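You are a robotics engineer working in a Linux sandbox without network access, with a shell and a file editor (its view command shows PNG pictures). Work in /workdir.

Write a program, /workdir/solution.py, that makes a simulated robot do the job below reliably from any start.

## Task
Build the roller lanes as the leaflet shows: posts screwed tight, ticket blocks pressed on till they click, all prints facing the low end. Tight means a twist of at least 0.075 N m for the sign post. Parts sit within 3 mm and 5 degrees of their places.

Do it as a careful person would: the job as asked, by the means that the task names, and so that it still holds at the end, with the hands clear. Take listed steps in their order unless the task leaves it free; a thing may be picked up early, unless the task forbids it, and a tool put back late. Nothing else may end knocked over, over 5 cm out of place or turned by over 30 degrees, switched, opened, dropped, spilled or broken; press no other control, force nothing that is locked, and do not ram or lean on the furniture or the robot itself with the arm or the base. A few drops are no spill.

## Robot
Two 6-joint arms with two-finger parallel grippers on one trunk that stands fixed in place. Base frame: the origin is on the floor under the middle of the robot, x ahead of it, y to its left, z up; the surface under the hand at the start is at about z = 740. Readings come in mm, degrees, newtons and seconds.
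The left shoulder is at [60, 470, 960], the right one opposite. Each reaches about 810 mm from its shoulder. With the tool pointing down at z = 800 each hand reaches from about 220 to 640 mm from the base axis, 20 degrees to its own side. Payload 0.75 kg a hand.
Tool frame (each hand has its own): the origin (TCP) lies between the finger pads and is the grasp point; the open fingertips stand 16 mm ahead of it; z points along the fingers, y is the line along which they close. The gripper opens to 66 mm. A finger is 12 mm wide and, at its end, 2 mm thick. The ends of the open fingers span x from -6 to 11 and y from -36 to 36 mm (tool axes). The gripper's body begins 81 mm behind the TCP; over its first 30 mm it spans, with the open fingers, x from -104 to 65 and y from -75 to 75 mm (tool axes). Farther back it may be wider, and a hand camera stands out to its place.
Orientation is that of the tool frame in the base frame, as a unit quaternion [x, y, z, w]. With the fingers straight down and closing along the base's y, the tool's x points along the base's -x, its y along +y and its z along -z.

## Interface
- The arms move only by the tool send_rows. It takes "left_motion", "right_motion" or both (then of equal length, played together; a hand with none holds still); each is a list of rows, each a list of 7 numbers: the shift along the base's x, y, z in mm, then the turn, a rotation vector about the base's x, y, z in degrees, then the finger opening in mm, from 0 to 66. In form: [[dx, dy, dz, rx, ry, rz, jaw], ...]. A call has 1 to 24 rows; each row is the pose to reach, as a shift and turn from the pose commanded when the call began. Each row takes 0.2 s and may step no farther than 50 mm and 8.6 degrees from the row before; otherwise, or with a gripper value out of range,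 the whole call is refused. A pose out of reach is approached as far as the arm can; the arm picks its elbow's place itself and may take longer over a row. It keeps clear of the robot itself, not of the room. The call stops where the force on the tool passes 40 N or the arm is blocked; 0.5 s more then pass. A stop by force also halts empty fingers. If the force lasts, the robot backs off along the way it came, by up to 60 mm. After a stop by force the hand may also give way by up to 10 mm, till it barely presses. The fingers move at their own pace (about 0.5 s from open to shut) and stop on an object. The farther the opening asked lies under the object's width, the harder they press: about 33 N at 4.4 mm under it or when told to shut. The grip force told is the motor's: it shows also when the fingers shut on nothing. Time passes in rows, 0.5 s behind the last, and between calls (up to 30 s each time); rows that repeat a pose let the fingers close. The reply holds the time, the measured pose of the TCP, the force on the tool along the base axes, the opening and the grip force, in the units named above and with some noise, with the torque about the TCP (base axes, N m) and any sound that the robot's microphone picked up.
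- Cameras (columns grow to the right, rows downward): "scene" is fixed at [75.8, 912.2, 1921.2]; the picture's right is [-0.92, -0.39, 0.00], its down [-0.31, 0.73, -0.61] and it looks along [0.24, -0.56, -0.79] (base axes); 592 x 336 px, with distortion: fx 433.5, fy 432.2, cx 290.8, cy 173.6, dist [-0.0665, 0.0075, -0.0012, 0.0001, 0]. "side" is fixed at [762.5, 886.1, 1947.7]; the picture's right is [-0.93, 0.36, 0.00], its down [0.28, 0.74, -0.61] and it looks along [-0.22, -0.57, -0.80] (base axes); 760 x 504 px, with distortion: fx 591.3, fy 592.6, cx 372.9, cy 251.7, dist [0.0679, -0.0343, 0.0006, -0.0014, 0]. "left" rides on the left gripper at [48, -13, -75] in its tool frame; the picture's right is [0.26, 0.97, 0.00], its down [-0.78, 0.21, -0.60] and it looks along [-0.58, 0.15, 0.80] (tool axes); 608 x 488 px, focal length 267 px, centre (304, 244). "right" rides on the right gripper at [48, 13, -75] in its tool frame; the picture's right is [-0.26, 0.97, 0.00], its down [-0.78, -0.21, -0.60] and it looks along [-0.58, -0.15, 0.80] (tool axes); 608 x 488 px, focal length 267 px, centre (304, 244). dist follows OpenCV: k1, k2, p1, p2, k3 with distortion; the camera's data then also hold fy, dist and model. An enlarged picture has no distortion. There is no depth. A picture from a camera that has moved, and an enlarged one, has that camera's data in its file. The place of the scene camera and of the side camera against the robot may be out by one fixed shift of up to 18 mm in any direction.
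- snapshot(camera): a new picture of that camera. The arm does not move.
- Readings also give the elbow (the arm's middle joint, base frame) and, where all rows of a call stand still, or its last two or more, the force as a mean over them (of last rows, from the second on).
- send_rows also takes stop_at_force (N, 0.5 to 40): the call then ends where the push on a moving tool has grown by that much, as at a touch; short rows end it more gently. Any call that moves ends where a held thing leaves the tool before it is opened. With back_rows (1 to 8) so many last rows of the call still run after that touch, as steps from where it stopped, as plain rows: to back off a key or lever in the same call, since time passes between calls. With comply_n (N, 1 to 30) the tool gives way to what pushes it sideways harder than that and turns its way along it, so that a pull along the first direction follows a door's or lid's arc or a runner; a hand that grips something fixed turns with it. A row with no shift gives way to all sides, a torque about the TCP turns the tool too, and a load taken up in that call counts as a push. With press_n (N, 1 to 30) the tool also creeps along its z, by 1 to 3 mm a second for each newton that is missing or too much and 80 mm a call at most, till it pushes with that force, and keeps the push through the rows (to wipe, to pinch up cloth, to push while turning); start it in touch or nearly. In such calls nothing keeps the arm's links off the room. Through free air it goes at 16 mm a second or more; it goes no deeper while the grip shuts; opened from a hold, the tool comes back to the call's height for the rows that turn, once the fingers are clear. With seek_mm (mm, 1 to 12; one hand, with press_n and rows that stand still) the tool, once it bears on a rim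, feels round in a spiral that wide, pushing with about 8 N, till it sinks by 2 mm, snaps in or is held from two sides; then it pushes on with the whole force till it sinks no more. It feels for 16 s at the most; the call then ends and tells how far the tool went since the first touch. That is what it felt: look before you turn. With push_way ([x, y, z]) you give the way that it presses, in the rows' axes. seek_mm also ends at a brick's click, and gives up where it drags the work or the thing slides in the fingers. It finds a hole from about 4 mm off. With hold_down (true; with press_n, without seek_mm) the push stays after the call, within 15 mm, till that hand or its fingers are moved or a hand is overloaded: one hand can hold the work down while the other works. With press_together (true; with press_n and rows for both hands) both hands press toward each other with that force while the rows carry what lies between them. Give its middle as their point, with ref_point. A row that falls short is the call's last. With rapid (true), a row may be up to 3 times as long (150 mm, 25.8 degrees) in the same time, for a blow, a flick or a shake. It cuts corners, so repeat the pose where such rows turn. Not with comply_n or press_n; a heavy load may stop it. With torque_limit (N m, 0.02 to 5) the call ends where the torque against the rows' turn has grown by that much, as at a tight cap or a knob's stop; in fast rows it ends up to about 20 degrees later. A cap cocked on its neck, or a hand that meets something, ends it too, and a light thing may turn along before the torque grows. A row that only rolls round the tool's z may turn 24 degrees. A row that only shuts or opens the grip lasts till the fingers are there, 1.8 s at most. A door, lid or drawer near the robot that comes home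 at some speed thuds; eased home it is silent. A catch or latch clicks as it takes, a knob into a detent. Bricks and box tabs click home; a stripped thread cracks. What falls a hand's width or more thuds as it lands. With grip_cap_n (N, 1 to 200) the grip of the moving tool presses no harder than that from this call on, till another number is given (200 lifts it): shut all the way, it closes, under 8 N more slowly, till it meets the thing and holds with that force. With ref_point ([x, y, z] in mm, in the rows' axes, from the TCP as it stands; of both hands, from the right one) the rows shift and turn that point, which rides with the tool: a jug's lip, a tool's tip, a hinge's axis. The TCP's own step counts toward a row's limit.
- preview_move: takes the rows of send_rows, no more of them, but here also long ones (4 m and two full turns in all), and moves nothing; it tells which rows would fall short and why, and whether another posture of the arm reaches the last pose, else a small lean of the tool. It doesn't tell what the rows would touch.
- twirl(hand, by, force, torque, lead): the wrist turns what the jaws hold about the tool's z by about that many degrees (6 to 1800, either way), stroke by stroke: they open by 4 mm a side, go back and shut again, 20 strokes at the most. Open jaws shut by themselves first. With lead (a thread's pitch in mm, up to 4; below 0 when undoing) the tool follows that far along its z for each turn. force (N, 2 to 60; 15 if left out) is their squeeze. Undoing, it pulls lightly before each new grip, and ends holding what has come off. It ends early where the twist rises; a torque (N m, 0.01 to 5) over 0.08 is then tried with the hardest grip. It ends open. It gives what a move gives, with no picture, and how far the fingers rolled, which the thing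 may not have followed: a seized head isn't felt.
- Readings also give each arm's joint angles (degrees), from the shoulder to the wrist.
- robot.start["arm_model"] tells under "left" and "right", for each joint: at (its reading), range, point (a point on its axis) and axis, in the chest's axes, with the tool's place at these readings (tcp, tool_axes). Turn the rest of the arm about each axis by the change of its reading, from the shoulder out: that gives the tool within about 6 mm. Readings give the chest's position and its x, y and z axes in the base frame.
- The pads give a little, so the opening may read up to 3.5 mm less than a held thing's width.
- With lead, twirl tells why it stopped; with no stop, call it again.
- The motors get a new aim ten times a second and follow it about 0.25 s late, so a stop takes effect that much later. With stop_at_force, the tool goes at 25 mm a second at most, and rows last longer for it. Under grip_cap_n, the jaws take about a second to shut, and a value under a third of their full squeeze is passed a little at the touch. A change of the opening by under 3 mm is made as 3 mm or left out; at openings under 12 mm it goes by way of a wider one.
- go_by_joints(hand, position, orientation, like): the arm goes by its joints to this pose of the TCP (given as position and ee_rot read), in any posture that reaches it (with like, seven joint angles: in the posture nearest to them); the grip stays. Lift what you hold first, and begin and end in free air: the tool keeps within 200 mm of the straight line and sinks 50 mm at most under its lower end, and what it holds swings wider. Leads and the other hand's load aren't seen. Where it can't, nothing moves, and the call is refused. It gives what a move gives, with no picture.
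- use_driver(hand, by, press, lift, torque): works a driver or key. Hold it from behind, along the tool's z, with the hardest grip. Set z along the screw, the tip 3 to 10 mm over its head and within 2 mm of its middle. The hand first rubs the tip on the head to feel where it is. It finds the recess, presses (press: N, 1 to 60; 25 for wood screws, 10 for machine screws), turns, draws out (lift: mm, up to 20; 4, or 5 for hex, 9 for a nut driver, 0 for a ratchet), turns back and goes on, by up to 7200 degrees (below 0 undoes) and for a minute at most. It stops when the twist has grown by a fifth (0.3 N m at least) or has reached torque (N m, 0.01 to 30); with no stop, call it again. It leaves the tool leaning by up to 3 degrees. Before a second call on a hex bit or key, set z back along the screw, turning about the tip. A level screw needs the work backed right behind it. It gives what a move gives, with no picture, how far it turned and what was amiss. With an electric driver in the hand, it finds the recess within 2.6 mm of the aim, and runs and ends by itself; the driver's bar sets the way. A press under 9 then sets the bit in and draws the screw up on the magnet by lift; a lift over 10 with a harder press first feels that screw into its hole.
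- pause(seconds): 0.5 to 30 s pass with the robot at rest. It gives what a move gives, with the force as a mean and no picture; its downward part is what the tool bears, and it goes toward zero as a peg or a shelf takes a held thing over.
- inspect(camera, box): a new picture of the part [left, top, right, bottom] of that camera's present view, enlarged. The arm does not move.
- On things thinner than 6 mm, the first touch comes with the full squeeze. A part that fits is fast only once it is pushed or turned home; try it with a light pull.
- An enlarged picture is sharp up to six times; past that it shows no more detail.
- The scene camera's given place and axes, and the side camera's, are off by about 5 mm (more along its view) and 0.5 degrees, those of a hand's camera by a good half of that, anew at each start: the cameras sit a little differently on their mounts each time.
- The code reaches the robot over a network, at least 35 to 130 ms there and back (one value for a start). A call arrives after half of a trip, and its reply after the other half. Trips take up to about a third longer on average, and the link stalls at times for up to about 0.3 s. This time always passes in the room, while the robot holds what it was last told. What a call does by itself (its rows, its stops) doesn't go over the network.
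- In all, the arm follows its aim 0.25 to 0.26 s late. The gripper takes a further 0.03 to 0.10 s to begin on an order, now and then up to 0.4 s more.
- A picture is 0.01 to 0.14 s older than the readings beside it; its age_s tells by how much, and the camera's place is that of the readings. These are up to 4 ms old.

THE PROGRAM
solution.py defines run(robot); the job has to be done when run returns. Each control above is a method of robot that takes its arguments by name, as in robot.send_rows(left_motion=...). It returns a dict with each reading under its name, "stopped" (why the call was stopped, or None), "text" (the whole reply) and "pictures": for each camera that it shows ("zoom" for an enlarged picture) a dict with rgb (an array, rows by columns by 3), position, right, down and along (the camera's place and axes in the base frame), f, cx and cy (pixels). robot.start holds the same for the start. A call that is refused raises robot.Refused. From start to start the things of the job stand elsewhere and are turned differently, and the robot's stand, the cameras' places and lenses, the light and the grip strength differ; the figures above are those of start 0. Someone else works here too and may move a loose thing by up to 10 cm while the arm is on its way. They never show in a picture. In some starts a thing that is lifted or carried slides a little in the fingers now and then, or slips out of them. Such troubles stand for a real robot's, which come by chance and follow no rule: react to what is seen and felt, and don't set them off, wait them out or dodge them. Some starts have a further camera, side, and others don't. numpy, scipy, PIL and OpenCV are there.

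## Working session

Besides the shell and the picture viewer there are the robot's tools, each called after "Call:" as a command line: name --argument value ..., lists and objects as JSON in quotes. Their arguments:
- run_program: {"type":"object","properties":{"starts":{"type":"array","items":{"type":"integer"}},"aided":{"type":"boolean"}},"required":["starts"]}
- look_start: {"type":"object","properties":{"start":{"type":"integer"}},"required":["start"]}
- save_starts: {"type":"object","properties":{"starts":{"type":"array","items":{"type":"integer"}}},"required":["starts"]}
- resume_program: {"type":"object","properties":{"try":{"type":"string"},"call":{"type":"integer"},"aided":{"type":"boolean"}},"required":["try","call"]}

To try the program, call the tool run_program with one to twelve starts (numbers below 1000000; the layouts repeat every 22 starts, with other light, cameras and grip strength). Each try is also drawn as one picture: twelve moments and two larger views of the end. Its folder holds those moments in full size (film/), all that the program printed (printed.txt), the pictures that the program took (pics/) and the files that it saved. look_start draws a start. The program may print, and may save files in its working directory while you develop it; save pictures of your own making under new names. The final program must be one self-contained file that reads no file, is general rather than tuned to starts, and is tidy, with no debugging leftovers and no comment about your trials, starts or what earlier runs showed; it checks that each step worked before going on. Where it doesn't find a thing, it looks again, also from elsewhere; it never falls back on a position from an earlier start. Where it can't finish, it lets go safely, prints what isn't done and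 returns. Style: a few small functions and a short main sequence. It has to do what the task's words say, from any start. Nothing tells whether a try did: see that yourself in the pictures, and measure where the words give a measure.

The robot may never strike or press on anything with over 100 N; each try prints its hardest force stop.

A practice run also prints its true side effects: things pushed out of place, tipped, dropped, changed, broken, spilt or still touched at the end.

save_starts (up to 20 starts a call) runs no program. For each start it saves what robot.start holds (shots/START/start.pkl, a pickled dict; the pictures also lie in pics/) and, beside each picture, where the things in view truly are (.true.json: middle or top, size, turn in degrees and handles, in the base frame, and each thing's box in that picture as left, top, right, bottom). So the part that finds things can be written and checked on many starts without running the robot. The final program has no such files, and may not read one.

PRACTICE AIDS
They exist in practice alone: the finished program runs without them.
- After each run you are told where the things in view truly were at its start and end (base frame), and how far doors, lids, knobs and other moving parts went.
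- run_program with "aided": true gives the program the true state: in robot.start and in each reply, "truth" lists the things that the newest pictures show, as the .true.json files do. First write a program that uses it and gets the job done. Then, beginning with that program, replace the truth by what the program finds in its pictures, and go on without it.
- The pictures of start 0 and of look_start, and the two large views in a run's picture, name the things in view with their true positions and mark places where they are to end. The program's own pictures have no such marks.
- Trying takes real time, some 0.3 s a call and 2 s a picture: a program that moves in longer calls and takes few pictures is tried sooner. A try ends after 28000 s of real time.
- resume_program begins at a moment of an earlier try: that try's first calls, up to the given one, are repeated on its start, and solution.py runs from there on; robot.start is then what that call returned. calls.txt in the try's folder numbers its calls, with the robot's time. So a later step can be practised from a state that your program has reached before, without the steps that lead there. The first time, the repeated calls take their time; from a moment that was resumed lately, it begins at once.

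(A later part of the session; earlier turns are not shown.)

```bash
cd /workdir && cat src/f_calib.py src/g_world.py src/h_find.py
```

```text
# ---------------------------------------------------------------- calibration

def calibrate(arms, sights, deck):
    """Joint offsets, camera mounts and the deck's pose that agree with all sights of the deck.

    A sight is a view, the deck's pose in its camera and the weights of that pose.
    """
    usual = np.tile(np.r_[np.full(6, 3.0), np.full(3, 3.0), np.full(3, 0.3)], len(arms))

    def misfit(values):
        for arm, own in zip(arms, values[3:].reshape(-1, 12)):
            arm.offsets, arm.mount_error = own[:6], own[6:]
        where = flat(*values[:2], DECK_TOP, values[2])
        misses = [weights @ step_of(inverse(view.camera @ seen) @ where) for view, seen, weights in sights]
        return np.concatenate([m / (1 + m @ m / 60) ** 0.25 for m in misses] + [values[3:] / usual])

    first = np.concatenate([deck[:2, 3], [yaw_of(deck)], *(np.r_[arm.offsets, arm.mount_error] for arm in arms)])
    values = least_squares(misfit, first, method="lm", xtol=1e-5, ftol=1e-5).x
    misses = misfit(values)[:6 * len(sights)].reshape(-1, 6)
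    return flat(*values[:2], DECK_TOP, values[2]), length(misses)


def sight_of(view, fit):
    scatter = np.linalg.inv(fit.knowledge) + np.diag(np.repeat([0.25, 0.05], 3) ** 2)
    return view, inverse(view.camera) @ fit.place, np.linalg.cholesky(np.linalg.inv(scatter)).T


# ---------------------------------------------------------------- the things on the table

PALM_SPANS = [((-30, 30), (-75, 75), (-111, -78)), ((-28, 28), (-58, 58), (-78, -62)), ((-104, -30), (-25, 25), (-135, -81)),
              ((30, 66), (-32, 32), (-100, -64)), ((-42, 42), (-42, 42), (-235, -111))]
PALM = Shape([corners(*spans) for spans in PALM_SPANS])
PALM_POINTS = np.vstack([corners(*(np.linspace(a, b, (b - a) // 26 + 2) for a, b in spans)) for spans in PALM_SPANS])


@lru_cache(maxsize=32)
def hand(opening):
    return fingers(opening) + PALM


def apart(one, here, other, there):
    """About how far two shapes are from each other."""
    into = inverse(here) @ there
    return min(one.distance(carry(into, other.cloud)).min(), other.distance(carry(inverse(into), one.cloud)).min())


def spins(axis, step):
    return np.array([pose(by=axis * degrees) for degrees in range(0, 360, step)])


def pinch(points, axis, width, depth, cost=0.0, rolls=(np.eye(4),)):
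    """Grips that close along an axis, from all sides: the tool's pose, the point held, the width and a cost."""
    first = np.cross(axis, Z if axis[2] == 0 else X)
    frame = pose(by=np.column_stack([first, axis, np.cross(first, axis)]))
    flips = spins(Z, 180) if len(rolls) == 1 else [np.eye(4)]
    return [(roll @ pose(point) @ frame @ flip @ tilt @ pose((-2.5, 0, -depth)), point, width, cost)
            for point in points for roll in rolls for flip in flips for tilt in spins(Y, 10)]


class Kind:
    """A sort of thing: its shape, its colours, the ways it can lie, its depth in its seat, grips and symmetries.

    A mark is a patch on a face (its middle and two half sides) that bears a print or a hole (1) or is plain (-1).
    """

    def __init__(self, name, shape, colours="", rests=(0 * X,), entry=0.0, grips=(), same=(np.eye(4),), marks=()):
        self.name, self.shape, self.colours, self.entry = name, shape, colours.split(), entry
        self.same, self.marks, self.unusual = np.array(same), marks, 0.25 * (name == "header")
        self.middle = (shape.cloud.min(0) + shape.cloud.max(0)) / 2
        self.rests = [pose(by=by) @ pose(-self.middle) for by in rests]
        self.rests = [shifted(rest, -carry(rest, shape.cloud)[:, 2].min() * UP) for rest in self.rests]
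        self.grips, self.points, self.widths, self.costs = (np.array([grip[k] for grip in grips]) for k in range(4))

    @cached_property
    def likeness(self):
        """For each grip a number that it shares with those that the part's symmetry makes the same."""
        return ((self.same[:, None] @ self.grips).reshape(len(self.same), -1, 16) @ np.sqrt(np.arange(2, 18))).min(0).round(3)

    def opening(self, k, play=12):
        return min(self.widths[k] + play, 66)

    @lru_cache(maxsize=None)
    def fits(self, k):
        """Whether the open hand in this grip stays clear of the part itself."""
        return apart(hand(self.opening(k)), self.grips[k], self.shape, np.eye(4)) > 1.5


ROLLS, SPINS = spins(X, 15), spins(Z, 15)
BLOCK_GRIPS = (pinch([(0, 0, 21)], Y, 18, 6) + pinch([(x, 0, 24) for x in (-18, -9, 0, 9, 18)], Y, 18, 8, 0.4)
               + pinch([(x, 0, 16) for x in (-18, 0, 18)], Z, 32, 11, 0.2)
               + pinch([(x, y, 16) for x in (-18, 0, 18) for y in (-4, 4)], Z, 32, 11, 0.7)
               + pinch([(0, y, 16) for y in (-3, 3)], X, 60, 11, 2))
BLOCK_MARKS = [((0, -9, 16), 24 * X, 12 * Z, 1), ((0, 9, 16), 12 * Z, 24 * X, -1),
               ((0, 0, 0), 5 * Y, 9 * X, 1), ((0, 0, 32), 9 * X, 5 * Y, -1)]
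KINDS = {kind.name: kind for kind in (
    Kind("deck", DECK, "dark grey"),
    Kind("mat", MAT, "blue white"),
    Kind("holder", HOLDER, "blue grey dark red"),
    Kind("post", POST, "grey white dark", [90 * X], 11.5, same=SPINS,
         grips=pinch([(0, 0, 70)], Y, 15, 6, 0, SPINS) + pinch([(0, 0, 92), (0, 0, 44)], Y, 15, 6, 0.3, SPINS)),
    Kind("rail", RAIL, "grey dark", [0 * X, 90 * Y, -90 * Y], 11,
         grips=pinch([(0, 12, 27), (0, -36, 22)], X, 16, 5) + pinch([(0, 60, 32), (0, -78, 42)], X, 16, 5, 0.8)
         + pinch([(0, 12, 20)], Z, 40, 10, 1)),
    Kind("roller", ROLLER, "white", entry=24.5, same=np.concatenate([ROLLS, ROLLS @ flat(0, 0, 0, 180)]),
         grips=pinch([(0, 0, 0)], Y, 22, 9.5, 0, ROLLS) + pinch([(0, 0, 0)], Y, 22, 13, 0.5, ROLLS)
         + pinch([(-22, 0, 0), (22, 0, 0)], Y, 22, 13, 0.8, ROLLS)),
    Kind("stop", STOP, "red", [90 * X], 50.5, same=spins(Z, 180),
         grips=pinch([(0, 0, 42)], Y, 9, 7) + pinch([(-24, 0, 42), (24, 0, 42)], Y, 9, 7, 0.8)
         + pinch([(-30, 0, 30), (0, 0, 30), (30, 0, 30)], Z, 60, 14, 1)),
    Kind("yellow block", BLOCK, "yellow", [0 * X, 90 * X, 90 * Y], 12, BLOCK_GRIPS, marks=BLOCK_MARKS),
    Kind("orange block", BLOCK, "orange", [0 * X, 90 * X, 90 * Y], 12, BLOCK_GRIPS, marks=BLOCK_MARKS),
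    Kind("header", HEADER, "navy", [0 * X, 90 * X, -122 * X], 19,
         marks=[((0, -14, 25), 75 * X, 12 * Z, 1), ((0, -10, 34), 8 * Z, 75 * X, -1)],
         grips=pinch([(0, -12, 34)], Y, 4, 4) + pinch([(-35, -12, 34), (35, -12, 34)], Y, 4, 4, 0.5)
         + pinch([(-70, -12, 34), (70, -12, 34)], Y, 4, 4, 1.2) + pinch([(x, -8, 25) for x in (-40, 0, 40)], Z, 50, 10, 1)))}


class Thing:
    """A part or a fixture; one that sits in a fixture or a hand has its pose given in that one's frame."""

    def __init__(self, kind, local, fixture=None):
        self.kind, self.shape, self.local, self.fixture = kind, kind.shape, local, fixture
        self.examined, self.fast = not kind.marks, False

    @property
    def place(self):
        return self.fixture.place @ self.local if self.fixture else self.local

    @property
    def middle(self):
        return carry(self.place, self.kind.middle)


CORNER, CELL, SIZE = np.array([100.0, -850.0]), 2.0, np.array([425, 850])
GRID = np.dstack([*np.meshgrid(*(CORNER[k] + CELL * np.arange(SIZE[k]) for k in (0, 1))), np.zeros(SIZE[::-1])])


def cells(points):
    return np.rint((points[..., :2] - CORNER) / CELL).clip(0, SIZE - 1).astype(np.int32)


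def grown(image, by):
    return cv2.dilate(image, cv2.getStructuringElement(cv2.MORPH_ELLIPSE, (2 * round(by / CELL) + 1,) * 2))


def heights(things, ground=TABLE):
    result = np.full(SIZE[::-1], ground, np.float32)
    solids = [carry(thing.place, solid) for thing in things for solid in thing.shape.solids]
    for solid in sorted(solids, key=lambda s: s[:, 2].max()):
        cv2.fillConvexPoly(result, cv2.convexHull(cells(solid)), solid[:, 2].max())
    return result


class Relief:
    """The heights of things over the table and the shapes in the air, for a quick test of where a hand may be."""

    def __init__(self, things, ground, aloft=()):
        self.heights, self.aloft = heights(things, ground), aloft
        self.near, self.far = grown(self.heights, 2), grown(self.heights, 10)

    def room(self, points, wide=True):
        """How far some points keep from all that is there."""
        column, row = cells(points).T
        above = points[:, 2] - (self.far if wide else self.near)[row, column]
        return min([above.min()] + [shape.distance(carry(inverse(at), points)).min() for shape, at in self.aloft])

    def admits(self, tool, opening, least=0.5):
        return self.room(carry(tool, fingers(opening).cloud), False) > least and self.room(carry(tool, PALM_POINTS)) > 5


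# ---------------------------------------------------------------- finding things

def mosaic(views, colours, z):
    """How much of some colours the views show over each cell of the table, at a height."""
    total, weight, grid = 0.0, 1e-16, np.float32(GRID + z * UP)
    for view in views:
        into = np.float32(inverse(view.camera))
        seen = cv2.transform(grid, into[:3])
        at = np.float32(view.pixels(seen))
        masks = np.uint8(np.dstack([view.clear, np.any([view.colours[colour] for colour in colours], 0)]))
        clear, coloured = cv2.split(cv2.remap(masks, at, None, cv2.INTER_NEAREST))
        trust = clear * (seen[..., 2] > 15) / np.einsum("ijk,ijk->ij", seen, seen) ** 2
        total, weight = total + trust * coloured, weight + trust
    return np.float32(total / weight)


def patches(mask, least, area):
    """The parts of a mask that are at least so wide and so large."""
    wide = grown(1 - grown(1 - np.uint8(mask), least / 2), least / 2)
    _, labels, stats, _ = cv2.connectedComponentsWithStats(wide)
    return wide * (stats[labels, cv2.CC_STAT_AREA] * CELL ** 2 > area)


def filled(points, size=SIZE):
    return cv2.fillConvexPoly(np.zeros(size[::-1], np.float32), cv2.convexHull(np.int32(points)), 1)


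def best_cover(mask, points):
    """The flat pose at which the outline of some points covers a mask best, with least of the mask around it."""
    half, best = int(length(points[:, :2]).max() / CELL) + 8, (-np.inf, None)
    for yaw in np.arange(0, 180, 6):
        inside = filled(np.rint(carry(flat(0, 0, 0, yaw), points)[:, :2] / CELL + half), (2 * half + 1,) * 2)
        around = grown(inside, 14) - grown(inside, 4)
        score = cv2.filter2D(mask, -1, inside / inside.sum() - 0.8 * around / around.sum(), borderType=0)
        at = np.unravel_index(score.argmax(), score.shape)
        if score[at] > best[0]:
            best = score[at], flat(*GRID[at], yaw)
    return best


def facing(camera, place, mark):
    """How squarely a camera looks at a mark."""
    middle, across, up, _ = mark
    return unit(carry(inverse(place), camera[:3, 3]) - middle) @ unit(np.cross(across, up))


def marks_agree(view, kind, place):
    """From 1 down to -1 for each mark in view: whether prints and holes show where they should, and only there."""
    total, grid = 0.0, lattice((1, 1), (15, 15))
    for mark in kind.marks:
        middle, across, up, sign = mark
        seen = carry(inverse(view.camera) @ place, middle + grid @ [across, up])
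        if facing(view.camera, place, mark) > 0.3 and view.shows(seen).all():
            light, ramp = view.pick(view.smooth, view.pixels(seen))[:, :2].sum(1), np.c_[grid, np.ones(len(grid))]
            dim, bright = np.percentile(light / (ramp @ np.linalg.lstsq(ramp, light, rcond=None)[0]), [12, 85])
            total += sign * np.clip((1 - dim / bright - 0.11) / 0.06, -1, 1)
    return total


def best_fit(views, shape, guess, steps, spread, hiders=(), reaches=(8, 5, 3, 2, 2)):
    starts = [guess] + scan(views[0], shape, guess, steps, hiders, 2)
    return max((Fit(views, shape, start, spread, reaches, hiders) for start in starts), key=lambda fit: fit.count)


def consensus(views, kind, shape, base, rest, hiders):
    """How well the nearest views show a thing that rests near a base, and the pose that they give it."""
    def worth(view):
        seen = carry(inverse(view.camera) @ base @ rest, shape.cloud)
        return view.shows(seen).mean() ** 2 / length(seen).mean()

    views, steps = sorted(views, key=worth)[-3:], lattice((10, 10, 0, 0, 0, 4), (9, 9, 1, 1, 1, 3))
    fits = [best_fit([view], shape.at(rest), base, steps, (4, 4, 3, 1, 2, 3), hiders, (5, 3, 2)) for view in views]
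    weights = np.array([fit.count * fit.share for fit in fits]) + 1e-6
    shares = [fit.share + 0.1 * marks_agree(view, kind, fit.place @ rest) for view, fit in zip(views, fits)]
    step = np.average([step_of(inverse(base) @ fit.place) for fit in fits], 0, weights)
    return np.average(shares, weights=weights), stepped(base, step) @ rest


def locate(views, kind, shape, count, free, ground, hiders):
    """The places of so many things of a kind on the free cells of the table, or of as many as show."""
    outlines, places = [carry(rest, kind.shape.cloud) for rest in kind.rests], []
    masks = [mosaic(views, kind.colours, TABLE + np.clip(14, top / 2, top)) for top in np.max(outlines, 1)[:, 2]]
    for _ in range(count + 3):
        found = []
        for rest, points, mask in zip(kind.rests, outlines, masks):
            cover, where = best_cover(mask * free, points)
            under = filled(cells(carry(where, points)))
            for flip in (0, 180) if cover > 0.3 else ():
                base = where @ flat(0, 0, np.average(ground, weights=under), flip)
                share, place = consensus(views, kind, shape, base, rest, hiders)
                found.append((share + 0.2 * cover - kind.unusual * (rest is not kind.rests[0]), place, under))
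        if not found or sum(score > 0.88 for score, _ in places) == count:
            break
        score, place, under = max(found, key=lambda f: f[0])
        free = free * (1 - grown(under, 2))
        places.append((score, place))
    say("  locate", kind.name, np.array([score for score, _ in places]))
    return [place for score, place in sorted(places, key=lambda p: -p[0])[:count] if score > 0.68]
```

```bash
cd /workdir && cat src/i_plan.py src/j_bench.py
```

```text
# ---------------------------------------------------------------- planning

Grip = namedtuple("Grip", "arm k nudge opening")
DEAR = 7.0
NUDGES = np.array(list(itertools.product((0, -15, 15, -30, 30, -45, 45), (0, -8, 8, -20, 20, -32, 32, -44, 44))))


def strain(arm, tools, lift=0.0):
    """What tool poses cost an arm: leaning and the ends of its range count, out of reach is endless."""
    lean, costs = angle(tools[..., :3, 2], -UP), np.full(tools.shape[:-2], np.inf)
    near = (lean < 75) & (arm.stretch(tools) < REACH)
    if near.any():
        spare = np.minimum(arm.spare(tools[near]), arm.spare(pose(lift * UP) @ tools[near]) + 3)
        costs[near] = np.where(spare > 3, (lean[near] / 40) ** 2 + 6 / spare.clip(1), np.inf)
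    return costs


def cheapest(costs, limit=DEAR):
    """The indices of an array's entries under a limit, the least first."""
    under = np.argwhere(costs < limit)
    return [tuple(index) for index in under[np.argsort(costs[costs < limit], kind="stable")]]


def raised(arm, tool, by):
    """A pose higher up, drawn in toward the shoulder as far as the reach needs it."""
    tool = shifted(tool, by * UP)
    inward = unit((arm.shoulder - tool[:3, 3]) * [1, 1, 0])
    while arm.stretch(tool) > REACH - 2 and length((arm.shoulder - tool[:3, 3])[:2]) > 200:
        tool = shifted(tool, 2 * inward)
    return tool


def askew(kind, place, k, nudge):
    """The tool poses of some grips, turned about the point held: round the upright, and rolled across the jaws."""
    tools, points = place @ kind.grips[k], carry(place, kind.points[k])
    tools[..., :3, 3] -= points
    tools[..., :3, :] = turn(nudge[0] * UP) @ turn(nudge[1] * unit(np.cross(tools[..., :3, 1], UP))) @ tools[..., :3, :]
    tools[..., :3, 3] += points
    return tools


class Takes:
    """The ways for an arm to take a part. A loose part may be met askew, as the closing fingers swing it into line."""

    def __init__(self, arm, thing, relief, nudged):
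        self.arm, self.thing, self.relief = arm, thing, relief
        kind, place = thing.kind, thing.place
        self.nudges = NUDGES if nudged and not thing.fixture else NUDGES[:1]
        self.costs = np.full((len(self.nudges), len(kind.grips)), np.inf)
        axes = place[2, :3] @ kind.grips[:, :3, :3]
        ks = np.flatnonzero((axes[:, 2] < -0.2) & (abs(axes[:, 1]) < 0.6))
        for costs, nudge in zip(self.costs, self.nudges):
            costs[ks] = strain(arm, askew(kind, place, ks, nudge), 10) + kind.costs[ks] + length(nudge) / 20

    def grip(self, n, k):
        """This way as a grip, or None where the hand has no room."""
        kind, place, nudge = self.thing.kind, self.thing.place, self.nudges[n]
        tool = askew(kind, place, k, nudge)
        opening = min(kind.opening(k) + 0.6 * abs(nudge[0]) + 0.4 * abs(nudge[1]) * (kind.name != "roller"), 66)
        free = (self.relief.admits(tool, opening, -2.5 if n else 0.5) and self.relief.admits(backed(tool, 20), opening)
                and kind.fits(k))
        if free and n:
            swung = carry(askew(kind, place, k, nudge * [1, 0]) @ inverse(kind.grips[k]), kind.shape.cloud)
            free = (self.relief.room(swung[swung[:, 2] > TABLE + 12], False) > -8
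                    and apart(hand(opening), tool, kind.shape, place) > 2)
        return Grip(self.arm, k, nudge, opening) if free else None


class Sets:
    """What it costs an arm to set a part down, in each grip, at the best of some places."""

    def __init__(self, arm, kind, places, relief):
        self.arm, self.kind, self.places, self.relief = arm, kind, places, relief
        self.costs = strain(arm, places[:, None] @ kind.grips, kind.entry + 15) + kind.costs
        self.least = self.costs.min(0)

    def cost(self, k):
        for n, in cheapest(self.costs[:, k]):
            if self.relief.admits(self.places[n] @ self.kind.grips[k], self.kind.opening(k, 7)) and self.kind.fits(k):
                break
            self.costs[n, k] = np.inf
        self.least[k] = self.costs[:, k].min()
        return self.least[k]


class Relay:
    """What it costs an arm to hand a part on to the arm that sets it down, in each grip."""

    def __init__(self, arm, onward):
        self.arm, self.kind, self.onward, self.relief = arm, onward.kind, onward, onward.relief
        self.least, self.known = self.kind.costs + onward.least.min() + 2.5, {}

    def cost(self, k):
        kind = self.kind
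        if kind.likeness[k] not in self.known and len(self.known) < 60 and kind.fits(k):
            self.known[kind.likeness[k]] = 2 + meeting(self.arm, inverse(kind.grips[k]), kind.widths[k], self.onward, 3)[0]
        return self.known.get(kind.likeness[k], np.inf)


@lru_cache(maxsize=2)
def offers(arm):
    """Tool poses in which an arm can hold a part out to the other one, and their costs."""
    tools = np.array([pointing((x, arm.sign * 15, 985), heading, lean, -arm.sign * toward) for x in (270, 350)
                      for heading in range(0, 360, 20) for lean in (15, 35, 55, 72) for toward in range(0, 181, 30)])
    spare = np.minimum(arm.spare(tools), arm.spare(tools @ pose((0, 0, -60))))
    return tools[spare > 8], 6 / spare[spare > 8]


def meeting(giver, hold, width, onward, tries=15):
    """The best way to pass a held part to the other hand: its cost, the giver's pose and the taker's grip."""
    taker, kind, (tools, costs), best = onward.arm, onward.kind, offers(giver), (np.inf, None, None)
    takings = hold @ kind.grips
    splay = angle(takings[:, :3, 2], Z)
    awkward = np.where(splay > 55, ((splay - 100) / 60) ** 2, np.inf)
    for k, in cheapest(awkward + onward.least, 2 * DEAR)[:600]:
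        if awkward[k] + onward.least[k] > best[0] or not tries:
            break
        if all(apart(hand(round(width)), np.eye(4), hand(opening), backed(takings[k], by)) > 7
               for opening, by in ((kind.opening(k), 0), (66, 55))):
            spare = np.minimum(taker.spare(tools @ takings[k]), taker.spare(tools @ backed(takings[k], 70)))
            gap = giver.sign * (tools @ [0, 0, -HAND, 1] - tools @ takings[k] @ [0, 0, -HAND, 1])[:, 1]
            total = np.where((spare > 8) & (gap > 170), costs + 6 / spare.clip(1) + 60 / gap.clip(1), np.inf) + awkward[k]
            free = (n for n, in cheapest(total) if onward.relief.admits(tools[n], width, 30)
                    and onward.relief.admits(tools[n] @ takings[k], 66, 30))
            n = next(free, None)
            cost = np.inf if n is None else total[n] + onward.cost(k)
            tries -= cost < np.inf
            if cost < best[0]:
                best = cost, tools[n], k
    return best


def plan(take, onward, limit):
    """The cost and the grip of the cheapest way under a limit to take a part and pass it on, or set it down."""
    best, floor = (limit, None), take.costs + onward.least
    for n, k in cheapest(floor, limit):
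        if floor[n, k] > best[0] - 0.3:
            break
        grip = take.grip(n, k) if take.costs[n, k] + onward.least[k] < best[0] else None
        if grip and take.costs[n, k] + onward.cost(k) < best[0]:
            best = take.costs[n, k] + onward.cost(k), grip
    return best


def travel(arm, goal, relief, load):
    """Swings an arm to a pose, over or round whatever is in between."""
    points = np.vstack([fingers(round(arm.width)).cloud[::3], PALM_POINTS, load[::2]])
    ends = [relief.room(carry(tool, points)) for tool in (arm.tool, goal)]
    asides = [(0, up) for up in range(0, 300, 50)] + [(90, 0), (90, 90)]
    for away, back in sorted(itertools.product(asides, repeat=2), key=np.sum):
        marks = [raised(arm, backed(tool, by), up) for tool, (by, up) in ((arm.tool, away), (goal, back)) if by or up]
        joints = arm.joints(np.array([arm.tool, *marks, goal]))
        path = np.vstack([np.linspace(a, b, 14) for a, b in zip(joints, joints[1:])])
        if (all(arm.spare(mark) > 0 for mark in marks)
                and all(relief.room(carry(arm.forward(q), points)) > min(25, min(ends) - 3) for q in path)):
            return arm.swing(*marks, goal)
    raise Trouble("no free way for the %s hand" % arm.side)


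# ---------------------------------------------------------------- knowing the table

STOCK = ([("rail", flat(x, 0, 0)) for x in (0, 50, 100)] + [("post", flat(x, 40, 0)) for x in (160, 215)]
         + [("stop", flat(185, y, -12)) for y in (-35, -85)])
COUNTS = {"deck": 1, "mat": 1, "holder": 1, "yellow block": 1, "orange block": 1, "header": 1, "roller": 8,
          "rail": 3, "post": 2, "stop": 2}
SURVEY = [(270, 430, 0), (420, 430, 0), (500, 420, 22), (480, 150, 22), (410, 160, 0), (270, 150, 0)]


class Bench:
    """The two arms and all that is known of the table."""

    def __init__(self, robot):
        self.robot, self.arms = robot, [Arm(robot, "left"), Arm(robot, "right")]
        self.things, self.ground, self.table, self.troubles = [], TABLE, None, 0

    def other(self, arm):
        return self.arms[arm is self.arms[0]]

    def all(self, name):
        return [thing for thing in self.things if thing.kind.name == name]

    def one(self, name):
        for thing in self.all(name):
            return thing
        raise Trouble("the %s is not to be seen" % name)

    def seated(self, name, seat):
        return next((thing for thing in self.all(name) if thing.fixture is self.one("deck")
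                     and length((thing.local - seat)[:3, 3]) < 1), None)

    def held(self, arm):
        return next((thing for thing in self.things if thing.fixture is arm), None)

    def lying(self, *without):
        return [thing for thing in self.things if thing not in without and thing.fixture not in (*self.arms, *without)]

    def relief(self, *without):
        return Relief(self.lying(*without), self.ground)

    def hiders(self, near, *without):
        return [(thing.shape, thing.place) for thing in self.lying(*without) if length(thing.middle - near) < 200]

    def whole(self, fixture, *without):
        """A fixture's shape with all that sits in it."""
        return sum((thing.shape.at(thing.local) for thing in self.things
                    if thing.fixture is fixture and thing not in without), fixture.shape)

    def go(self, arm, goal):
        other, load = self.other(arm), self.held(arm)
        aloft = [(hand(round(other.width)), other.tool)] + [(t.shape, t.place) for t in self.things if t.fixture is other]
        travel(arm, goal, Relief(self.lying(), self.ground, aloft),
               carry(load.local, load.shape.cloud) if load else np.empty((0, 3)))

    def park(self, arm):
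        if length(arm.miss(arm.home)) > 30:
            self.go(arm, arm.home)


def snap(arm, part=None):
    reply = arm.robot.inspect(camera=arm.side, box=list(part)) if part else arm.robot.snapshot(camera=arm.side)
    return View(arm, reply["pictures"]["zoom" if part else arm.side])


def level(where, z):
    return flat(*where[:2, 3], z, yaw_of(where))


def viewpoint(arm, target, heading, lean, toward, distance):
    """A tool pose whose camera sees a target over the finger tips."""
    tool = pointing((0, 0, 0), heading, lean, toward)
    return shifted(tool, target - tool[:3, :3] @ (arm.lens[:3, 3] + distance * unit([-0.32, 0.08 * arm.sign, 1])))


def tour(bench, poses):
    """Pictures from some poses for each arm, while the other one keeps away."""
    views = []
    for arm in bench.arms:
        bench.park(bench.other(arm))
        for tool in poses(arm):
            bench.go(arm, tool)
            views.append(snap(arm))
            if load := bench.held(arm):
                views[-1].blind += load.shape.at(load.local)
    return views


def overview(bench):
    return tour(bench, lambda arm: [raised(arm, pointing((x, arm.sign * y, 1090), 0, lean), 0) for x, y, lean in SURVEY])


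def table_in(views):
    """The cells that show wood, and those of the whole table top."""
    wood = mosaic(views, ["wood"], TABLE) > 0.5
    return wood, filled(np.argwhere(patches(wood, 14, 16000))[:, ::-1])


def round_about(arm, deck):
    """Ten unlike poses from which an arm's camera sees the deck."""
    draws = np.random.default_rng(2).uniform((-50, -50, -200, 0, -110, 230), (50, 50, 70, 35, 20, 400), (1500, 6))
    tools = (viewpoint(arm, deck[:3, 3] + (x, y, 0), arm.sign * heading, lean, arm.sign * toward, distance)
             for x, y, heading, lean, toward, distance in draws)
    tools = itertools.islice((tool for tool in tools if tool[2, 3] > 930 and tool[0, 3] < 600 and arm.spare(tool) > 8), 10)
    return sorted(tools, key=lambda tool: arm.joints(tool)[5])


def learn_arms(bench, views):
    """Calibrates both arms on the deck, which some first views show."""
    outline = carry(KINDS["deck"].rests[0], DECK.cloud)
    deck = level(best_cover(mosaic(views, KINDS["deck"].colours, DECK_TOP) * table_in(views)[1], outline)[1], DECK_TOP)
    views, free = tour(bench, lambda arm: round_about(arm, deck)), (20, 20, 20, 5, 5, 5)
    for steps in (lattice((48, 48, 0, 0, 0, 8), (29, 29, 1, 1, 1, 5)), lattice((12, 12, 0, 0, 0, 2), (9, 9, 1, 1, 1, 3))):
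        fits = [best_fit([view], DECK, deck, steps, free, reaches=(16, 10, 6, 4, 3, 2, 2)) for view in views]
        turned = [Fit([view], DECK, fit.place @ flat(0, 0, 0, 180), free, (4, 3, 2)) for view, fit in zip(views, fits)]
        say("  flip", sum(fit.count for fit in fits), sum(fit.count for fit in turned), np.array([fit.share for fit in fits]))
        if sum(fit.count for fit in turned) > sum(fit.count for fit in fits):
            fits, deck = turned, deck @ flat(0, 0, 0, 180)
        sights = [sight_of(view, fit) for view, fit in zip(views, fits) if fit.share > 0.6]
        if min(sum(view.arm is arm for view, _, _ in sights) for arm in bench.arms) < 3:
            raise Trouble("the deck is not to be seen")
        deck, misses = calibrate(bench.arms, sights, deck)
        say("  calibrated", misses)


def take_stock(bench, views):
    """Finds the fixtures, the loose parts and, as rising ground, whatever else stands on the table."""
    wood, bench.table = table_in(views)
    free, ground = bench.table, heights([])
    bench.things = [thing for thing in bench.things if thing.fixture or thing.kind.name in ("deck", "holder")]
    for name, count in COUNTS.items():
        kind, known = KINDS[name], bench.all(name)
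        if name == "yellow block":
            strange = patches(free * ~wood * (grown(ground, 10) == TABLE), 60, 20000)
            bench.ground = TABLE + 2 * CELL * cv2.distanceTransform(strange, cv2.DIST_L2, 3)
            free = bench.table * (1 - grown(strange, 6))
        if name in ("deck", "holder"):
            find_fixture(bench, views, kind, free * (ground == TABLE))
        elif count > len(known):
            taken = heights([thing for thing in bench.lying() if thing.kind.name != "mat"]) > TABLE
            hiders = [(thing.shape, thing.place) for thing in bench.lying()]
            bench.things += [Thing(kind, place)
                             for place in locate(views, kind, kind.shape, count - len(known), free * ~taken, ground, hiders)]
        if name in ("deck", "mat", "holder"):
            ground = heights(bench.all(name), ground)


def find_fixture(bench, views, kind, free):
    if not bench.all(kind.name):
        bench.things.append(Thing(kind, np.eye(4)))
        bench.things += [Thing(KINDS[name], seat, bench.things[-1]) for name, seat in STOCK if kind.name == "holder"]
    fixture = bench.one(kind.name)
    places = locate(views, kind, bench.whole(fixture), 1, free, heights([]), ())
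    if not places:
        raise Trouble("the %s is not to be seen" % kind.name)
    fixture.local = level(places[0], DECK_TOP if kind.name == "deck" else HOLDER_TOP)


def sight_fixture(bench, views, fixture, hiders=()):
    """A fixture's pose as these views show it, which cancels the arm's own error there."""
    shape = bench.whole(fixture)
    fit = best_fit(views, shape, fixture.place, lattice((9, 9, 0, 0, 0, 2), (9, 9, 1, 1, 1, 3)),
                   (2, 2, 2, 0.6, 0.6, 0.8), hiders, (10, 6, 4, 3, 2))
    say("  fixture", fixture.kind.name, "%.2f" % fit.share, fit.count, step_of(inverse(fixture.place) @ fit.place), fit.doubt)
    show(views, [(shape, fit.place)], hiders)
    if fit.share < 0.4:
        raise Trouble("the %s is not where it was" % fixture.kind.name)
    fixture.local = level(fit.place, fixture.local[2, 3])
    return fit.place


def sight_part(views, thing, hiders, spread=(4, 4, 2.5, 1.5, 1.5, 4)):
    """The pose of a loose part, or of one in the other hand."""
    guess = flat(*thing.middle, yaw_of(thing.place))
    shape = thing.shape.at(inverse(guess) @ thing.place)
    fit = best_fit(views, shape, guess, lattice((10, 10, 0, 0, 0, 8), (11, 11, 1, 1, 1, 5)), spread, hiders)
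    say("  part", thing.kind.name, "%.2f" % fit.share, fit.count, step_of(inverse(guess) @ fit.place), fit.doubt)
    show(views, [(shape, fit.place)], hiders)
    if fit.share < 0.4:
        raise Trouble("the %s is not where it was" % thing.kind.name)
    return fit.place @ inverse(guess) @ thing.place


def sight_held(views, thing):
    """Finds where a part really sits in the fingers: it can slide along the pads and swing between them."""
    shape, tool = thing.shape.at(thing.local), views[0].tool
    if views[0].width < 1.2:
        raise Trouble("the %s has slipped out" % thing.kind.name)
    fit = best_fit(views, shape, tool, lattice((10, 0, 6, 0, 14, 0), (17, 1, 7, 1, 23, 1)), (3, 0.6, 3, 0.8, 4, 0.8),
                   reaches=(10, 6, 4, 3, 2, 2))
    say("  held", thing.kind.name, "%.2f" % fit.share, fit.count, step_of(inverse(tool) @ fit.place), fit.doubt)
    show(views, [(shape, fit.place)])
    thing.local = inverse(tool) @ fit.place @ thing.local


def examine(bench, thing):
    """Reads from close by which way round a printed part lies."""
    kind, relief, looks = thing.kind, bench.relief(), []
    pairs = list(zip(kind.marks[::2], kind.marks[1::2]))
    for arm, heading, lean, toward in itertools.product(bench.arms, range(0, 360, 30), (0, 20, 40), range(0, 360, 45)):
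        tool = viewpoint(arm, thing.middle, heading, lean, toward, 230)
        square = min(max(facing(tool @ arm.lens, thing.place, mark) for mark in pair) for pair in pairs)
        if square > 0.35 and arm.spare(tool) > 6 and relief.admits(tool, 66, 25):
            looks.append((min(square, 0.65) - strain(arm, tool) / 20, arm, tool))
    for _, arm, tool in sorted(looks, key=lambda look: -look[0])[:30:10]:
        bench.park(bench.other(arm))
        bench.go(arm, tool)
        column, row = carry(inverse(arm.lens) @ inverse(arm.tool), thing.middle)[:2] * 267 / 220 + (304, 244)
        half = 30 + 1.2 * length(kind.shape.cloud - kind.middle).max()
        view = snap(arm, np.clip([column - half, row - half, column + half, row + half], 0, [608, 488] * 2).astype(int).tolist())
        place = sight_part([view], thing, bench.hiders(thing.middle, thing))
        pivot = np.mean([mark[0] for mark in kind.marks[:2]], 0)
        twins = [place @ about(pivot, by) for by in (0 * Z, 180 * Z, 180 * X, 180 * Y)[:2 * len(pairs)]]
        scores = [marks_agree(view, kind, twin) for twin in twins]
        say("  marks", np.array(scores))
        if max(scores) > len(pairs) - 0.5:
            thing.local, thing.examined = twins[np.argmax(scores)], True
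            return
    raise Trouble("the print of the %s can't be made out" % kind.name)
```

```bash
cd /workdir && cat src/k_skills.py src/l_fasten.py src/m_main.py
```

```text
# ---------------------------------------------------------------- handling

BETWEEN = (152, 70, 456, 314)


def withdraw(arm):
    arm.line(backed(arm.tool, 20), pace=6)
    arm.line(raised(arm, arm.tool, 50))


def close_on(arm, tool, opening, width, name):
    """Moves in along the fingers and shuts them on something of a known width."""
    arm.grip(opening)
    arm.line(backed(tool, 16), pace=15)
    arm.approach(backed(tool, 12), within=0.8, tries=4, way=tool[:3, 2])
    arm.line(tool, pace=5, push=0 * UP)
    say("  at grip", arm.miss(tool))
    if length(arm.miss(tool)) > 6:
        raise Trouble("something is in the way to the %s" % name)
    arm.grip(0)
    state(arm, "  shut")
    if not -4 < arm.width - width < 2.5:
        raise Trouble("the fingers missed the %s" % name)


def pick(bench, thing, grip):
    """Looks at a part, takes it and lifts it."""
    arm, kind, relief = grip.arm, thing.kind, bench.relief()
    hovers = (raised(arm, backed(askew(kind, thing.place, grip.k, grip.nudge), 55), up) for up in range(0, 200, 15))
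    bench.park(bench.other(arm))
    arm.grip(66)
    bench.go(arm, next(tool for tool in hovers if relief.admits(tool, 66, 8)))
    if thing.fixture:
        place = sight_fixture(bench, [snap(arm)], thing.fixture) @ thing.local
    else:
        place = thing.local = sight_part([snap(arm)], thing, bench.hiders(thing.middle, thing))
    close_on(arm, askew(kind, place, grip.k, grip.nudge), grip.opening, kind.widths[grip.k], kind.name)
    rise = kind.entry + 12 if thing.fixture else 12
    thing.local, thing.fixture = inverse(kind.grips[grip.k]) if grip.nudge.any() else inverse(arm.tool) @ place, arm
    arm.line(raised(arm, arm.tool, min(rise, 24)), pace=4)
    state(arm, "  lifted")
    arm.line(raised(arm, arm.tool, 40))
    if grip.nudge.any():
        sight_held([snap(arm)], thing)


def hand_over(bench, thing, offer, k, taker):
    giver, kind = thing.fixture, thing.kind
    bench.park(taker)
    bench.go(giver, offer)
    taker.grip(66)
    bench.go(taker, backed(thing.place @ kind.grips[k], 55))
    place = sight_part([snap(taker)], thing, [(hand(round(giver.width)), giver.tool)], (4, 4, 4, 3, 3, 3))
    close_on(taker, place @ kind.grips[k], kind.opening(k), kind.widths[k], kind.name)
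    thing.local, thing.fixture = inverse(taker.tool) @ place, taker
    giver.grip(min(giver.width + 16, 66))
    giver.line(backed(giver.tool, 60), pace=10)
    state(taker, "  has it")
    bench.park(giver)


def best_place(arm, thing, places, relief):
    """Of some places for a held part, the one that suits the hand best, and its cost."""
    tools = places @ inverse(thing.local)
    costs = strain(arm, tools, thing.kind.entry + 15)
    free = ((places[n], costs[n]) for n, in cheapest(costs) if relief.admits(tools[n], min(round(arm.width) + 7, 66), -1.5))
    return next(free, (None, np.inf))


def sink(arm, tool, point, push):
    """Goes down to a pose in short steps and pushes; gives how far above it the part has stopped."""
    arm.line(tool, pace=3, push=0 * UP)
    arm.press(-push * UP, point)
    return -arm.miss(tool, point)[2]


def insert(bench, thing, seat):
    """Carries a held part over its seat on the deck, lowers it in and lets go."""
    arm, kind, deck = thing.fixture, thing.kind, bench.one("deck")
    bench.go(arm, raised(arm, deck.place @ seat @ inverse(thing.local), kind.entry + 25))
    arm.snapped = False
    for attempt in range(5):
        views = [snap(arm, BETWEEN), snap(arm)]
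        sight_held(views, thing)
        place = sight_fixture(bench, views[::-1], deck, [(thing.shape, thing.place)]) @ seat
        tool, point = place @ inverse(thing.local), thing.local[:3, 3]
        arm.line(shifted(tool, (kind.entry + 14) * UP))
        arm.approach(shifted(tool, (kind.entry + 3) * UP), point)
        say("  over", arm.miss(tool, point), turn_of(tool @ inverse(arm.tool)))
        left = sink(arm, shifted(tool, (kind.entry - 6) * UP), point, 3) + kind.entry - 6
        say("  entered", left, arm.miss(tool, point), arm.force)
        if left < kind.entry - 3.5:
            if kind.name != "post":
                left = sink(arm, tool, point, 8)
            state(arm, "  sunk %.1f %s" % (left, arm.miss(tool, point)))
            if left < 2.5 or kind.name in ("post", "yellow block", "orange block"):
                break
        show([snap(arm)], [])
        arm.relax()
        arm.line(shifted(tool, (kind.entry + 12) * UP), pace=5)
    else:
        raise Trouble("the %s doesn't go in" % kind.name)
    thing.local, thing.fixture, thing.fast = seat, deck, arm.snapped
    let_go(arm, bench.relief(thing))


def let_go(arm, relief):
    openings = [min(round(arm.width) + play, 66) for play in (14, 11, 8)]
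    arm.relax()
    arm.grip(next((opening for opening in openings if relief.admits(arm.tool, opening, -1)), openings[-1]))
    withdraw(arm)


def spare_places(bench, thing, arm, avoid):
    """Poses in which a part may be laid on the table, the same side up, near an arm and well away from all else."""
    taken = (heights(bench.lying(thing), bench.ground) > TABLE) | (bench.table == 0) | (avoid > 0)
    room = CELL * cv2.distanceTransform(np.uint8(~taken), cv2.DIST_L2, 5)
    spots = GRID[::10, ::10][room[::10, ::10] > length(thing.shape.cloud - thing.kind.middle).max() + 20]
    spots = spots[np.argsort(abs(length((spots - arm.shoulder)[:, :2]) - 400) + length((spots - thing.middle)[:, :2]) / 4)]
    under = flat(*thing.middle[:2], carry(thing.place, thing.shape.cloud)[:, 2].min(), yaw_of(thing.place))
    return np.array([flat(*spot[:2], TABLE, yaw) for spot in spots[:12] for yaw in range(0, 360, 45)]) @ inverse(under) @ thing.place


def move_aside(bench, thing, avoid):
    """Takes a part and lays it on a free spot of the table."""
    relief = bench.relief(thing)
    sets = [Sets(arm, thing.kind, spare_places(bench, thing, arm, avoid), relief) for arm in bench.arms]
    _, grip = choose(bench, [thing], sets, relays=False)
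    pick(bench, thing, grip)
    arm = grip.arm
    place, _ = best_place(arm, thing, sets[arm.side == "right"].places, relief)
    if place is None:
        raise Trouble("no room to lay the %s down" % thing.kind.name)
    tool = place @ inverse(thing.local)
    bench.go(arm, raised(arm, tool, 35))
    arm.line(shifted(tool, 8 * UP), pace=10)
    say("  laid", sink(arm, shifted(tool, -3 * UP), thing.local[:3, 3], 2))
    thing.local, thing.fixture = shifted(place, (thing.place - place)[:3, 3] * [1, 1, 0]), None
    let_go(arm, relief)


def choose(bench, things, sets, relays=True):
    """The part that is easiest to bring to a place, and its first grip."""
    ways, best = [sets], (2 * DEAR, None, None)
    for _ in range(2):
        ways.append([Relay(arm, onward) for arm, onward in zip(bench.arms, ways[-1][::-1])])
    for nudged, hops, enough in ((0, 0, 1.2), (0, 1, 3.5), (1, 0, 4), (1, 1, 6), (0, 2, 9), (1, 2, 12)):
        for thing, onward in itertools.product(things, ways[hops]):
            if best[0] > enough and (relays or not hops):
                cost, grip = plan(Takes(onward.arm, thing, bench.relief(thing), nudged), onward, best[0])
                best = (cost, thing, grip) if grip else best
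    if not best[1]:
        raise Trouble("the %s is out of reach" % things[0].kind.name)
    say("plan", best[1].kind.name, best[1].middle, "%.1f" % best[0], best[2].arm.side, best[2].nudge, step_of(best[1].kind.grips[best[2].k]))
    return best[1:]


def install(bench, name, seat):
    """Brings a part of a kind into a seat on the deck, by way of the other hand if need be."""
    kind, deck, relief = KINDS[name], bench.one("deck"), bench.relief()
    places = deck.place @ seat @ kind.same
    sets = [Sets(arm, kind, places, relief) for arm in bench.arms]
    things = [thing for thing in bench.all(name) if thing.fixture is not deck]
    thing = next((thing for thing in things if thing.fixture in bench.arms), None)
    if not thing:
        for unread in (thing for thing in things if not thing.examined):
            examine(bench, unread)
        thing, grip = choose(bench, things, sets)
        pick(bench, thing, grip)
    for _ in range(3):
        arm = thing.fixture
        place, cost = best_place(arm, thing, places, relief)
        own, other = sets[::arm.sign]
        for onward in (other, Relay(other.arm, own)):
            passed = meeting(arm, thing.local, arm.width, onward) if cost > 3 else (np.inf,)
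            if passed[0] + 2 < cost:
                break
        else:
            break
        say("hand over", cost, passed[0], step_of(passed[1]), step_of(kind.grips[passed[2]]))
        hand_over(bench, thing, *passed[1:], other.arm)
    if place is None:
        raise Trouble("the %s can't be set down in this grip" % name)
    say("insert", arm.side, "%.1f" % cost)
    insert(bench, thing, inverse(deck.place) @ place)
    return thing


# ---------------------------------------------------------------- fastening

def hover(bench, arm, tool, by):
    """Goes over a pose near the deck and gives how the deck is shifted as seen from there."""
    deck = bench.one("deck")
    before = deck.place
    bench.park(bench.other(arm))
    arm.grip(66)
    bench.go(arm, raised(arm, backed(tool, 15), by))
    return sight_fixture(bench, [snap(arm)], deck) @ inverse(before)


def tiptoe(point, heading, lean, toward):
    """A tool pose that has the lowest corner of the shut finger tips at a point, and that corner."""
    tool, tips = pointing(point, heading, lean, toward), corners((-4, 10), (-2, 2), [17])
    tip = np.average(tips, 0, np.exp(-2 * tips @ tool[2, :3]))
    return tool @ pose(-tip), tip


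def press_home(bench, block):
    """Presses a ticket block down with the finger tips, harder and harder, till it clicks."""
    relief = bench.relief()
    pokes = [tiptoe(carry(block.place, 32 * Z), *way)
             for way in itertools.product(range(0, 360, 30), range(0, 61, 10), range(0, 360, 20))]
    costs = np.array([strain(arm, np.array([tool for tool, _ in pokes]), 20) for arm in bench.arms])
    for side, n in cheapest(costs):
        arm, (tool, tip) = bench.arms[side], pokes[n]
        if relief.admits(shifted(tool, 3 * UP), 0):
            break
    else:
        raise Trouble("no hand can press on the %s" % block.kind.name)
    tool, arm.snapped = hover(bench, arm, tool, 40) @ tool, False
    arm.grip(0)
    arm.line(shifted(tool, 15 * UP))
    arm.approach(shifted(tool, 7 * UP), tip, within=1.5, tries=3)
    say("  touch", sink(arm, tool, tip, 4))
    with suppress(Trouble):
        for force in range(9, 34, 3):
            if not arm.snapped:
                arm.press(-force * UP, tip)
                state(arm, "  press %d %s" % (force, arm.miss(tool, tip)))
    block.fast = arm.snapped
    arm.relax()
    withdraw(arm)


def strokes(arm, post, relief):
    """The runs of tool poses in which an arm can turn a post clockwise, with their costs."""
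    for tilt in range(-50, 51, 10):
        tools = post.place @ spins(-Z, 8) @ pose((0, 0, 72), (180, 0, 0)) @ pose(by=tilt * Y) @ pose((-2.5, 0, -6))
        rolls, costs = arm.joints(tools)[:, 5], strain(arm, tools)
        good = [cost < 3 and relief.admits(tool, 30) for cost, tool in zip(costs, tools)] & (abs(rolls - np.roll(rolls, 1)) < 30)
        for first in range(len(tools)):
            run = (first + np.arange(np.cumprod(np.roll(good, -first))[:22].sum())) % len(tools)
            if len(run) > 4:
                yield costs[run].mean() + 20 / len(run), arm, tools[run]


def screw(bench, post):
    """Turns a post down its stud, stroke by stroke, till the twist says that it is tight."""
    relief = bench.relief(post)
    options = [stroke for arm in bench.arms for stroke in strokes(arm, post, relief)]
    if not options:
        raise Trouble("no hand can turn the post")
    _, arm, stroke = min(options, key=lambda option: option[0])
    say("stroke", arm.side, len(stroke), angle(stroke[0, :3, 2], -UP))
    middle, twists = len(stroke) // 2, []
    stroke = hover(bench, arm, stroke[middle], 55) @ stroke
    path = arm.joints(stroke)
    arm.grip(34)
    arm.line(stroke[middle], pace=10)
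    arm.follow(path[middle::-1])
    for count in range(int(6 * 45 / (len(path) - 1))):
        arm.settle(stroke[0], 1.5, tries=1)
        arm.grip(0)
        if not 11 < arm.width < 17:
            raise Trouble("the fingers missed the post")
        arm.follow([path[0], *path], push=-2 * UP)
        twists.append(arm.reply[arm.side + "_torque"][2])
        state(arm, "  stroke %d %s" % (8 * len(twists) * (len(path) - 1), arm.miss(stroke[-1])))
        arm.grip(34)
        if count * (len(path) - 1) > 3.3 * 45 and np.median(twists[-3:]) > np.median(twists[:-3]) + 0.075:
            break
        arm.follow(path[::-1])
    post.fast = True
    withdraw(arm)


# ---------------------------------------------------------------- moving the deck

SEATS = [("post", [flat(x, STUD_LINE, 0) for x in LANES]), ("rail", [flat(x, 0, 0) for x in RAIL_LINES]),
         ("roller", [flat(x, *axle) for axle in AXLES for x in LANES]),
         ("yellow block", [flat(LANES[0], PIN_LINE, 0)]), ("orange block", [flat(LANES[1], PIN_LINE, 0)]),
         ("stop", [flat(x, STOP_LINE, 5) for x in LANES]), ("header", [flat(0, STUD_LINE, 100)])]


def in_order(deck):
    """The kinds and seats in the leaflet's order; within a step the far seats come first."""
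    return [(name, seat) for name, seats in SEATS for seat in sorted(seats, key=lambda s: -(deck.place @ s)[0, 3])]


def working_poses(deck):
    """For each seat the tool poses, in the deck's frame, that can fill it when its turn comes, and their costs."""
    built = [deck]
    for name, seat in in_order(deck):
        kind, relief = KINDS[name], Relief(built, TABLE)
        ks = [k for k, tool in enumerate(deck.place @ seat @ kind.grips)
              if tool[2, 2] < -0.4 and relief.admits(tool, kind.opening(k, 7)) and kind.fits(k)]
        built.append(Thing(kind, seat, deck))
        yield seat @ kind.grips[ks], kind.costs[ks], kind.entry + 15


def sweep(start, end):
    return filled(cells(np.vstack([carry(where, DECK.solids[0]) for where in (start, end)])))


def best_spot(bench):
    """The pose on the table, near its own, in which the deck's hardest seat is easiest to fill."""
    deck = bench.one("deck")
    here, poses = deck.place, list(working_poses(deck))
    blocked = grown(np.uint8((heights(bench.all("mat") + bench.all("holder"), bench.ground) > TABLE) | (bench.table == 0)), 5)
    blocked, askance = blocked * (1 - sweep(here, here)), (yaw_of(here) + 45) % 90 - 45

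    def hardest(where):
        return max(min((strain(arm, where @ tools, lift) + costs).min() for arm in bench.arms) for tools, costs, lift in poses)

    best = hardest(here) - 2, here
    for step in sorted(itertools.product(range(-130, -20, 6), range(-96, 97, 12), (0, -askance)), key=length):
        there, toll = shifted(here @ flat(0, 0, 0, step[2]), (*step[:2], 0)), length(step) / 80
        if toll + 1 < best[0] and not (blocked * sweep(here, there)).any():
            best = min(best, (hardest(there) + toll, there), key=lambda spot: spot[0])
    say("spot", hardest(here), best[0], step_of(here), step_of(best[1]))
    return best[1]


def take_peg(bench, arm, peg, move):
    """Pinches a peg of the deck from the arm's own side, with the jaws closing along the pull."""
    relief, other = bench.relief(bench.one("deck")), bench.other(arm)
    for lean, heading in itertools.product((25, 35, 45), (90, -90)):
        tool, tip = tiptoe(peg + 2 * UP, heading, lean, -90 * arm.sign)
        tool = shifted(tool, 3 * (tool[:3, 2] * [1, 1, 0] + unit(tool[:3, 2] * [1, 1, 0])))
        if all(arm.spare(at) > 5 and relief.admits(at, 24) for at in (tool, move @ tool, backed(tool, 50))):
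            arm.grip(66)
            bench.go(arm, backed(tool, 50))
            shift = inverse(bench.one("deck").place)
            shift = sight_fixture(bench, [snap(arm)], bench.one("deck")) @ shift
            return close_on(arm, shift @ tool, 24, 8, "deck's peg")
    raise Trouble("the %s hand can't take hold of the deck" % arm.side)


def pull_deck(bench, goal):
    """Both hands slide the deck to a pose by its two near pegs."""
    deck = bench.one("deck")
    pegs = carry(deck.place, corners(LANES, (STUD_LINE, PIN_LINE), [0]))
    pegs = sorted(pegs[np.argsort(pegs[:, 0])[:2]], key=lambda peg: -peg[1])
    for arm, peg in zip(bench.arms, pegs):
        take_peg(bench, arm, peg, goal @ inverse(deck.place))
    start, holds = deck.place, [inverse(deck.place) @ arm.tool for arm in bench.arms]
    pulls = [np.zeros(3), np.zeros(3)]
    count = int(length((goal - start)[:3, 3]) / 15) + 1
    for share in [*np.linspace(0, 1, count + 1)[1:], 1, 1, 1]:
        tools = [between(start, goal, share) @ hold for hold in holds]
        rows = {arm.side + "_motion": arm.rows(arm.aims([arm.joints(between(arm.tool, tool, s)) for s in (0.3, 0.6, 1, 1)], pull))
                for arm, tool, pull in zip(bench.arms, tools, pulls)}
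        reply = bench.robot.send_rows(**rows)
        for arm, tool, pull in zip(bench.arms, tools, pulls):
            arm.heed(reply)
            pull += 0.25 * arm.miss(tool) * [1, 1, 0]
            state(arm, "  pull %s %s" % (arm.miss(tool), pull))
        deck.local = level(between(*(arm.tool @ inverse(hold) for arm, hold in zip(bench.arms, holds)), 0.5), DECK_TOP)
        if length((goal - deck.place)[:3, 3]) < 4:
            break
    for arm in bench.arms:
        arm.relax()
    for arm in bench.arms:
        arm.grip(24)
        arm.line(backed(arm.tool, 50), pace=10)


def place_deck(bench):
    """Brings the deck within easy reach, after laying aside what is in its way."""
    deck, goal = bench.one("deck"), best_spot(bench)
    if length((goal - deck.place)[:3, 3]) > 15:
        way = grown(sweep(deck.place, goal), 24)
        for thing in bench.things:
            if thing.kind.entry and not thing.fixture and (way * (heights([thing]) > TABLE)).any():
                move_aside(bench, thing, way)
        pull_deck(bench, goal)
    deck.fast = True


# ---------------------------------------------------------------- the job

FASTENINGS = {"post": screw, "yellow block": press_home, "orange block": press_home}


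def stand_back(bench):
    """Frees both hands from whatever they were doing; a part that is still held stays in the hand."""
    for arm in bench.arms:
        arm.relax()
        load = bench.held(arm)
        if load and arm.width < 1.2:
            bench.things.remove(load)
        if bench.held(arm):
            arm.line(raised(arm, arm.tool, 40), pace=6)
        elif length(arm.miss(arm.home)) > 30:
            arm.grip(min(arm.width + 12, 66) if arm.jaw == 0 else arm.jaw)
            withdraw(arm)
    for arm in bench.arms:
        bench.park(arm)


def look_over(bench):
    """Finds out anew where everything is; the first time the arms are calibrated as well."""
    if bench.things:
        stand_back(bench)
    else:
        for arm in bench.arms:
            snap(arm)
            arm.swing(arm.home)
    views = overview(bench)
    if not bench.things:
        learn_arms(bench, views)
    take_stock(bench, views)
    checkpoint(bench, "stock")


def undone(bench):
    """The steps of the leaflet that are still open."""
    for name, seat in in_order(bench.one("deck")):
        thing = bench.seated(name, seat)
        if not thing or (name in FASTENINGS and not thing.fast):
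            yield name, seat, thing


def build(bench):
    if not bench.one("deck").fast:
        place_deck(bench)
        checkpoint(bench, "deck")
    while step := next(undone(bench), None):
        name, seat, thing = step
        if thing:
            FASTENINGS[name](bench, thing)
        else:
            install(bench, name, seat)
        if thing and not thing.fast:
            raise Trouble("the %s isn't fast" % name)
        bench.troubles = 0
        checkpoint(bench, name)
    for arm in bench.arms:
        bench.park(arm)


def run(robot):
    bench = Bench(robot)
    while bench.troubles < 5:
        try:
            look_over(bench)
            return build(bench)
        except (Trouble, robot.Refused) as trouble:
            print("trouble:", trouble)
            bench.troubles += 1
```

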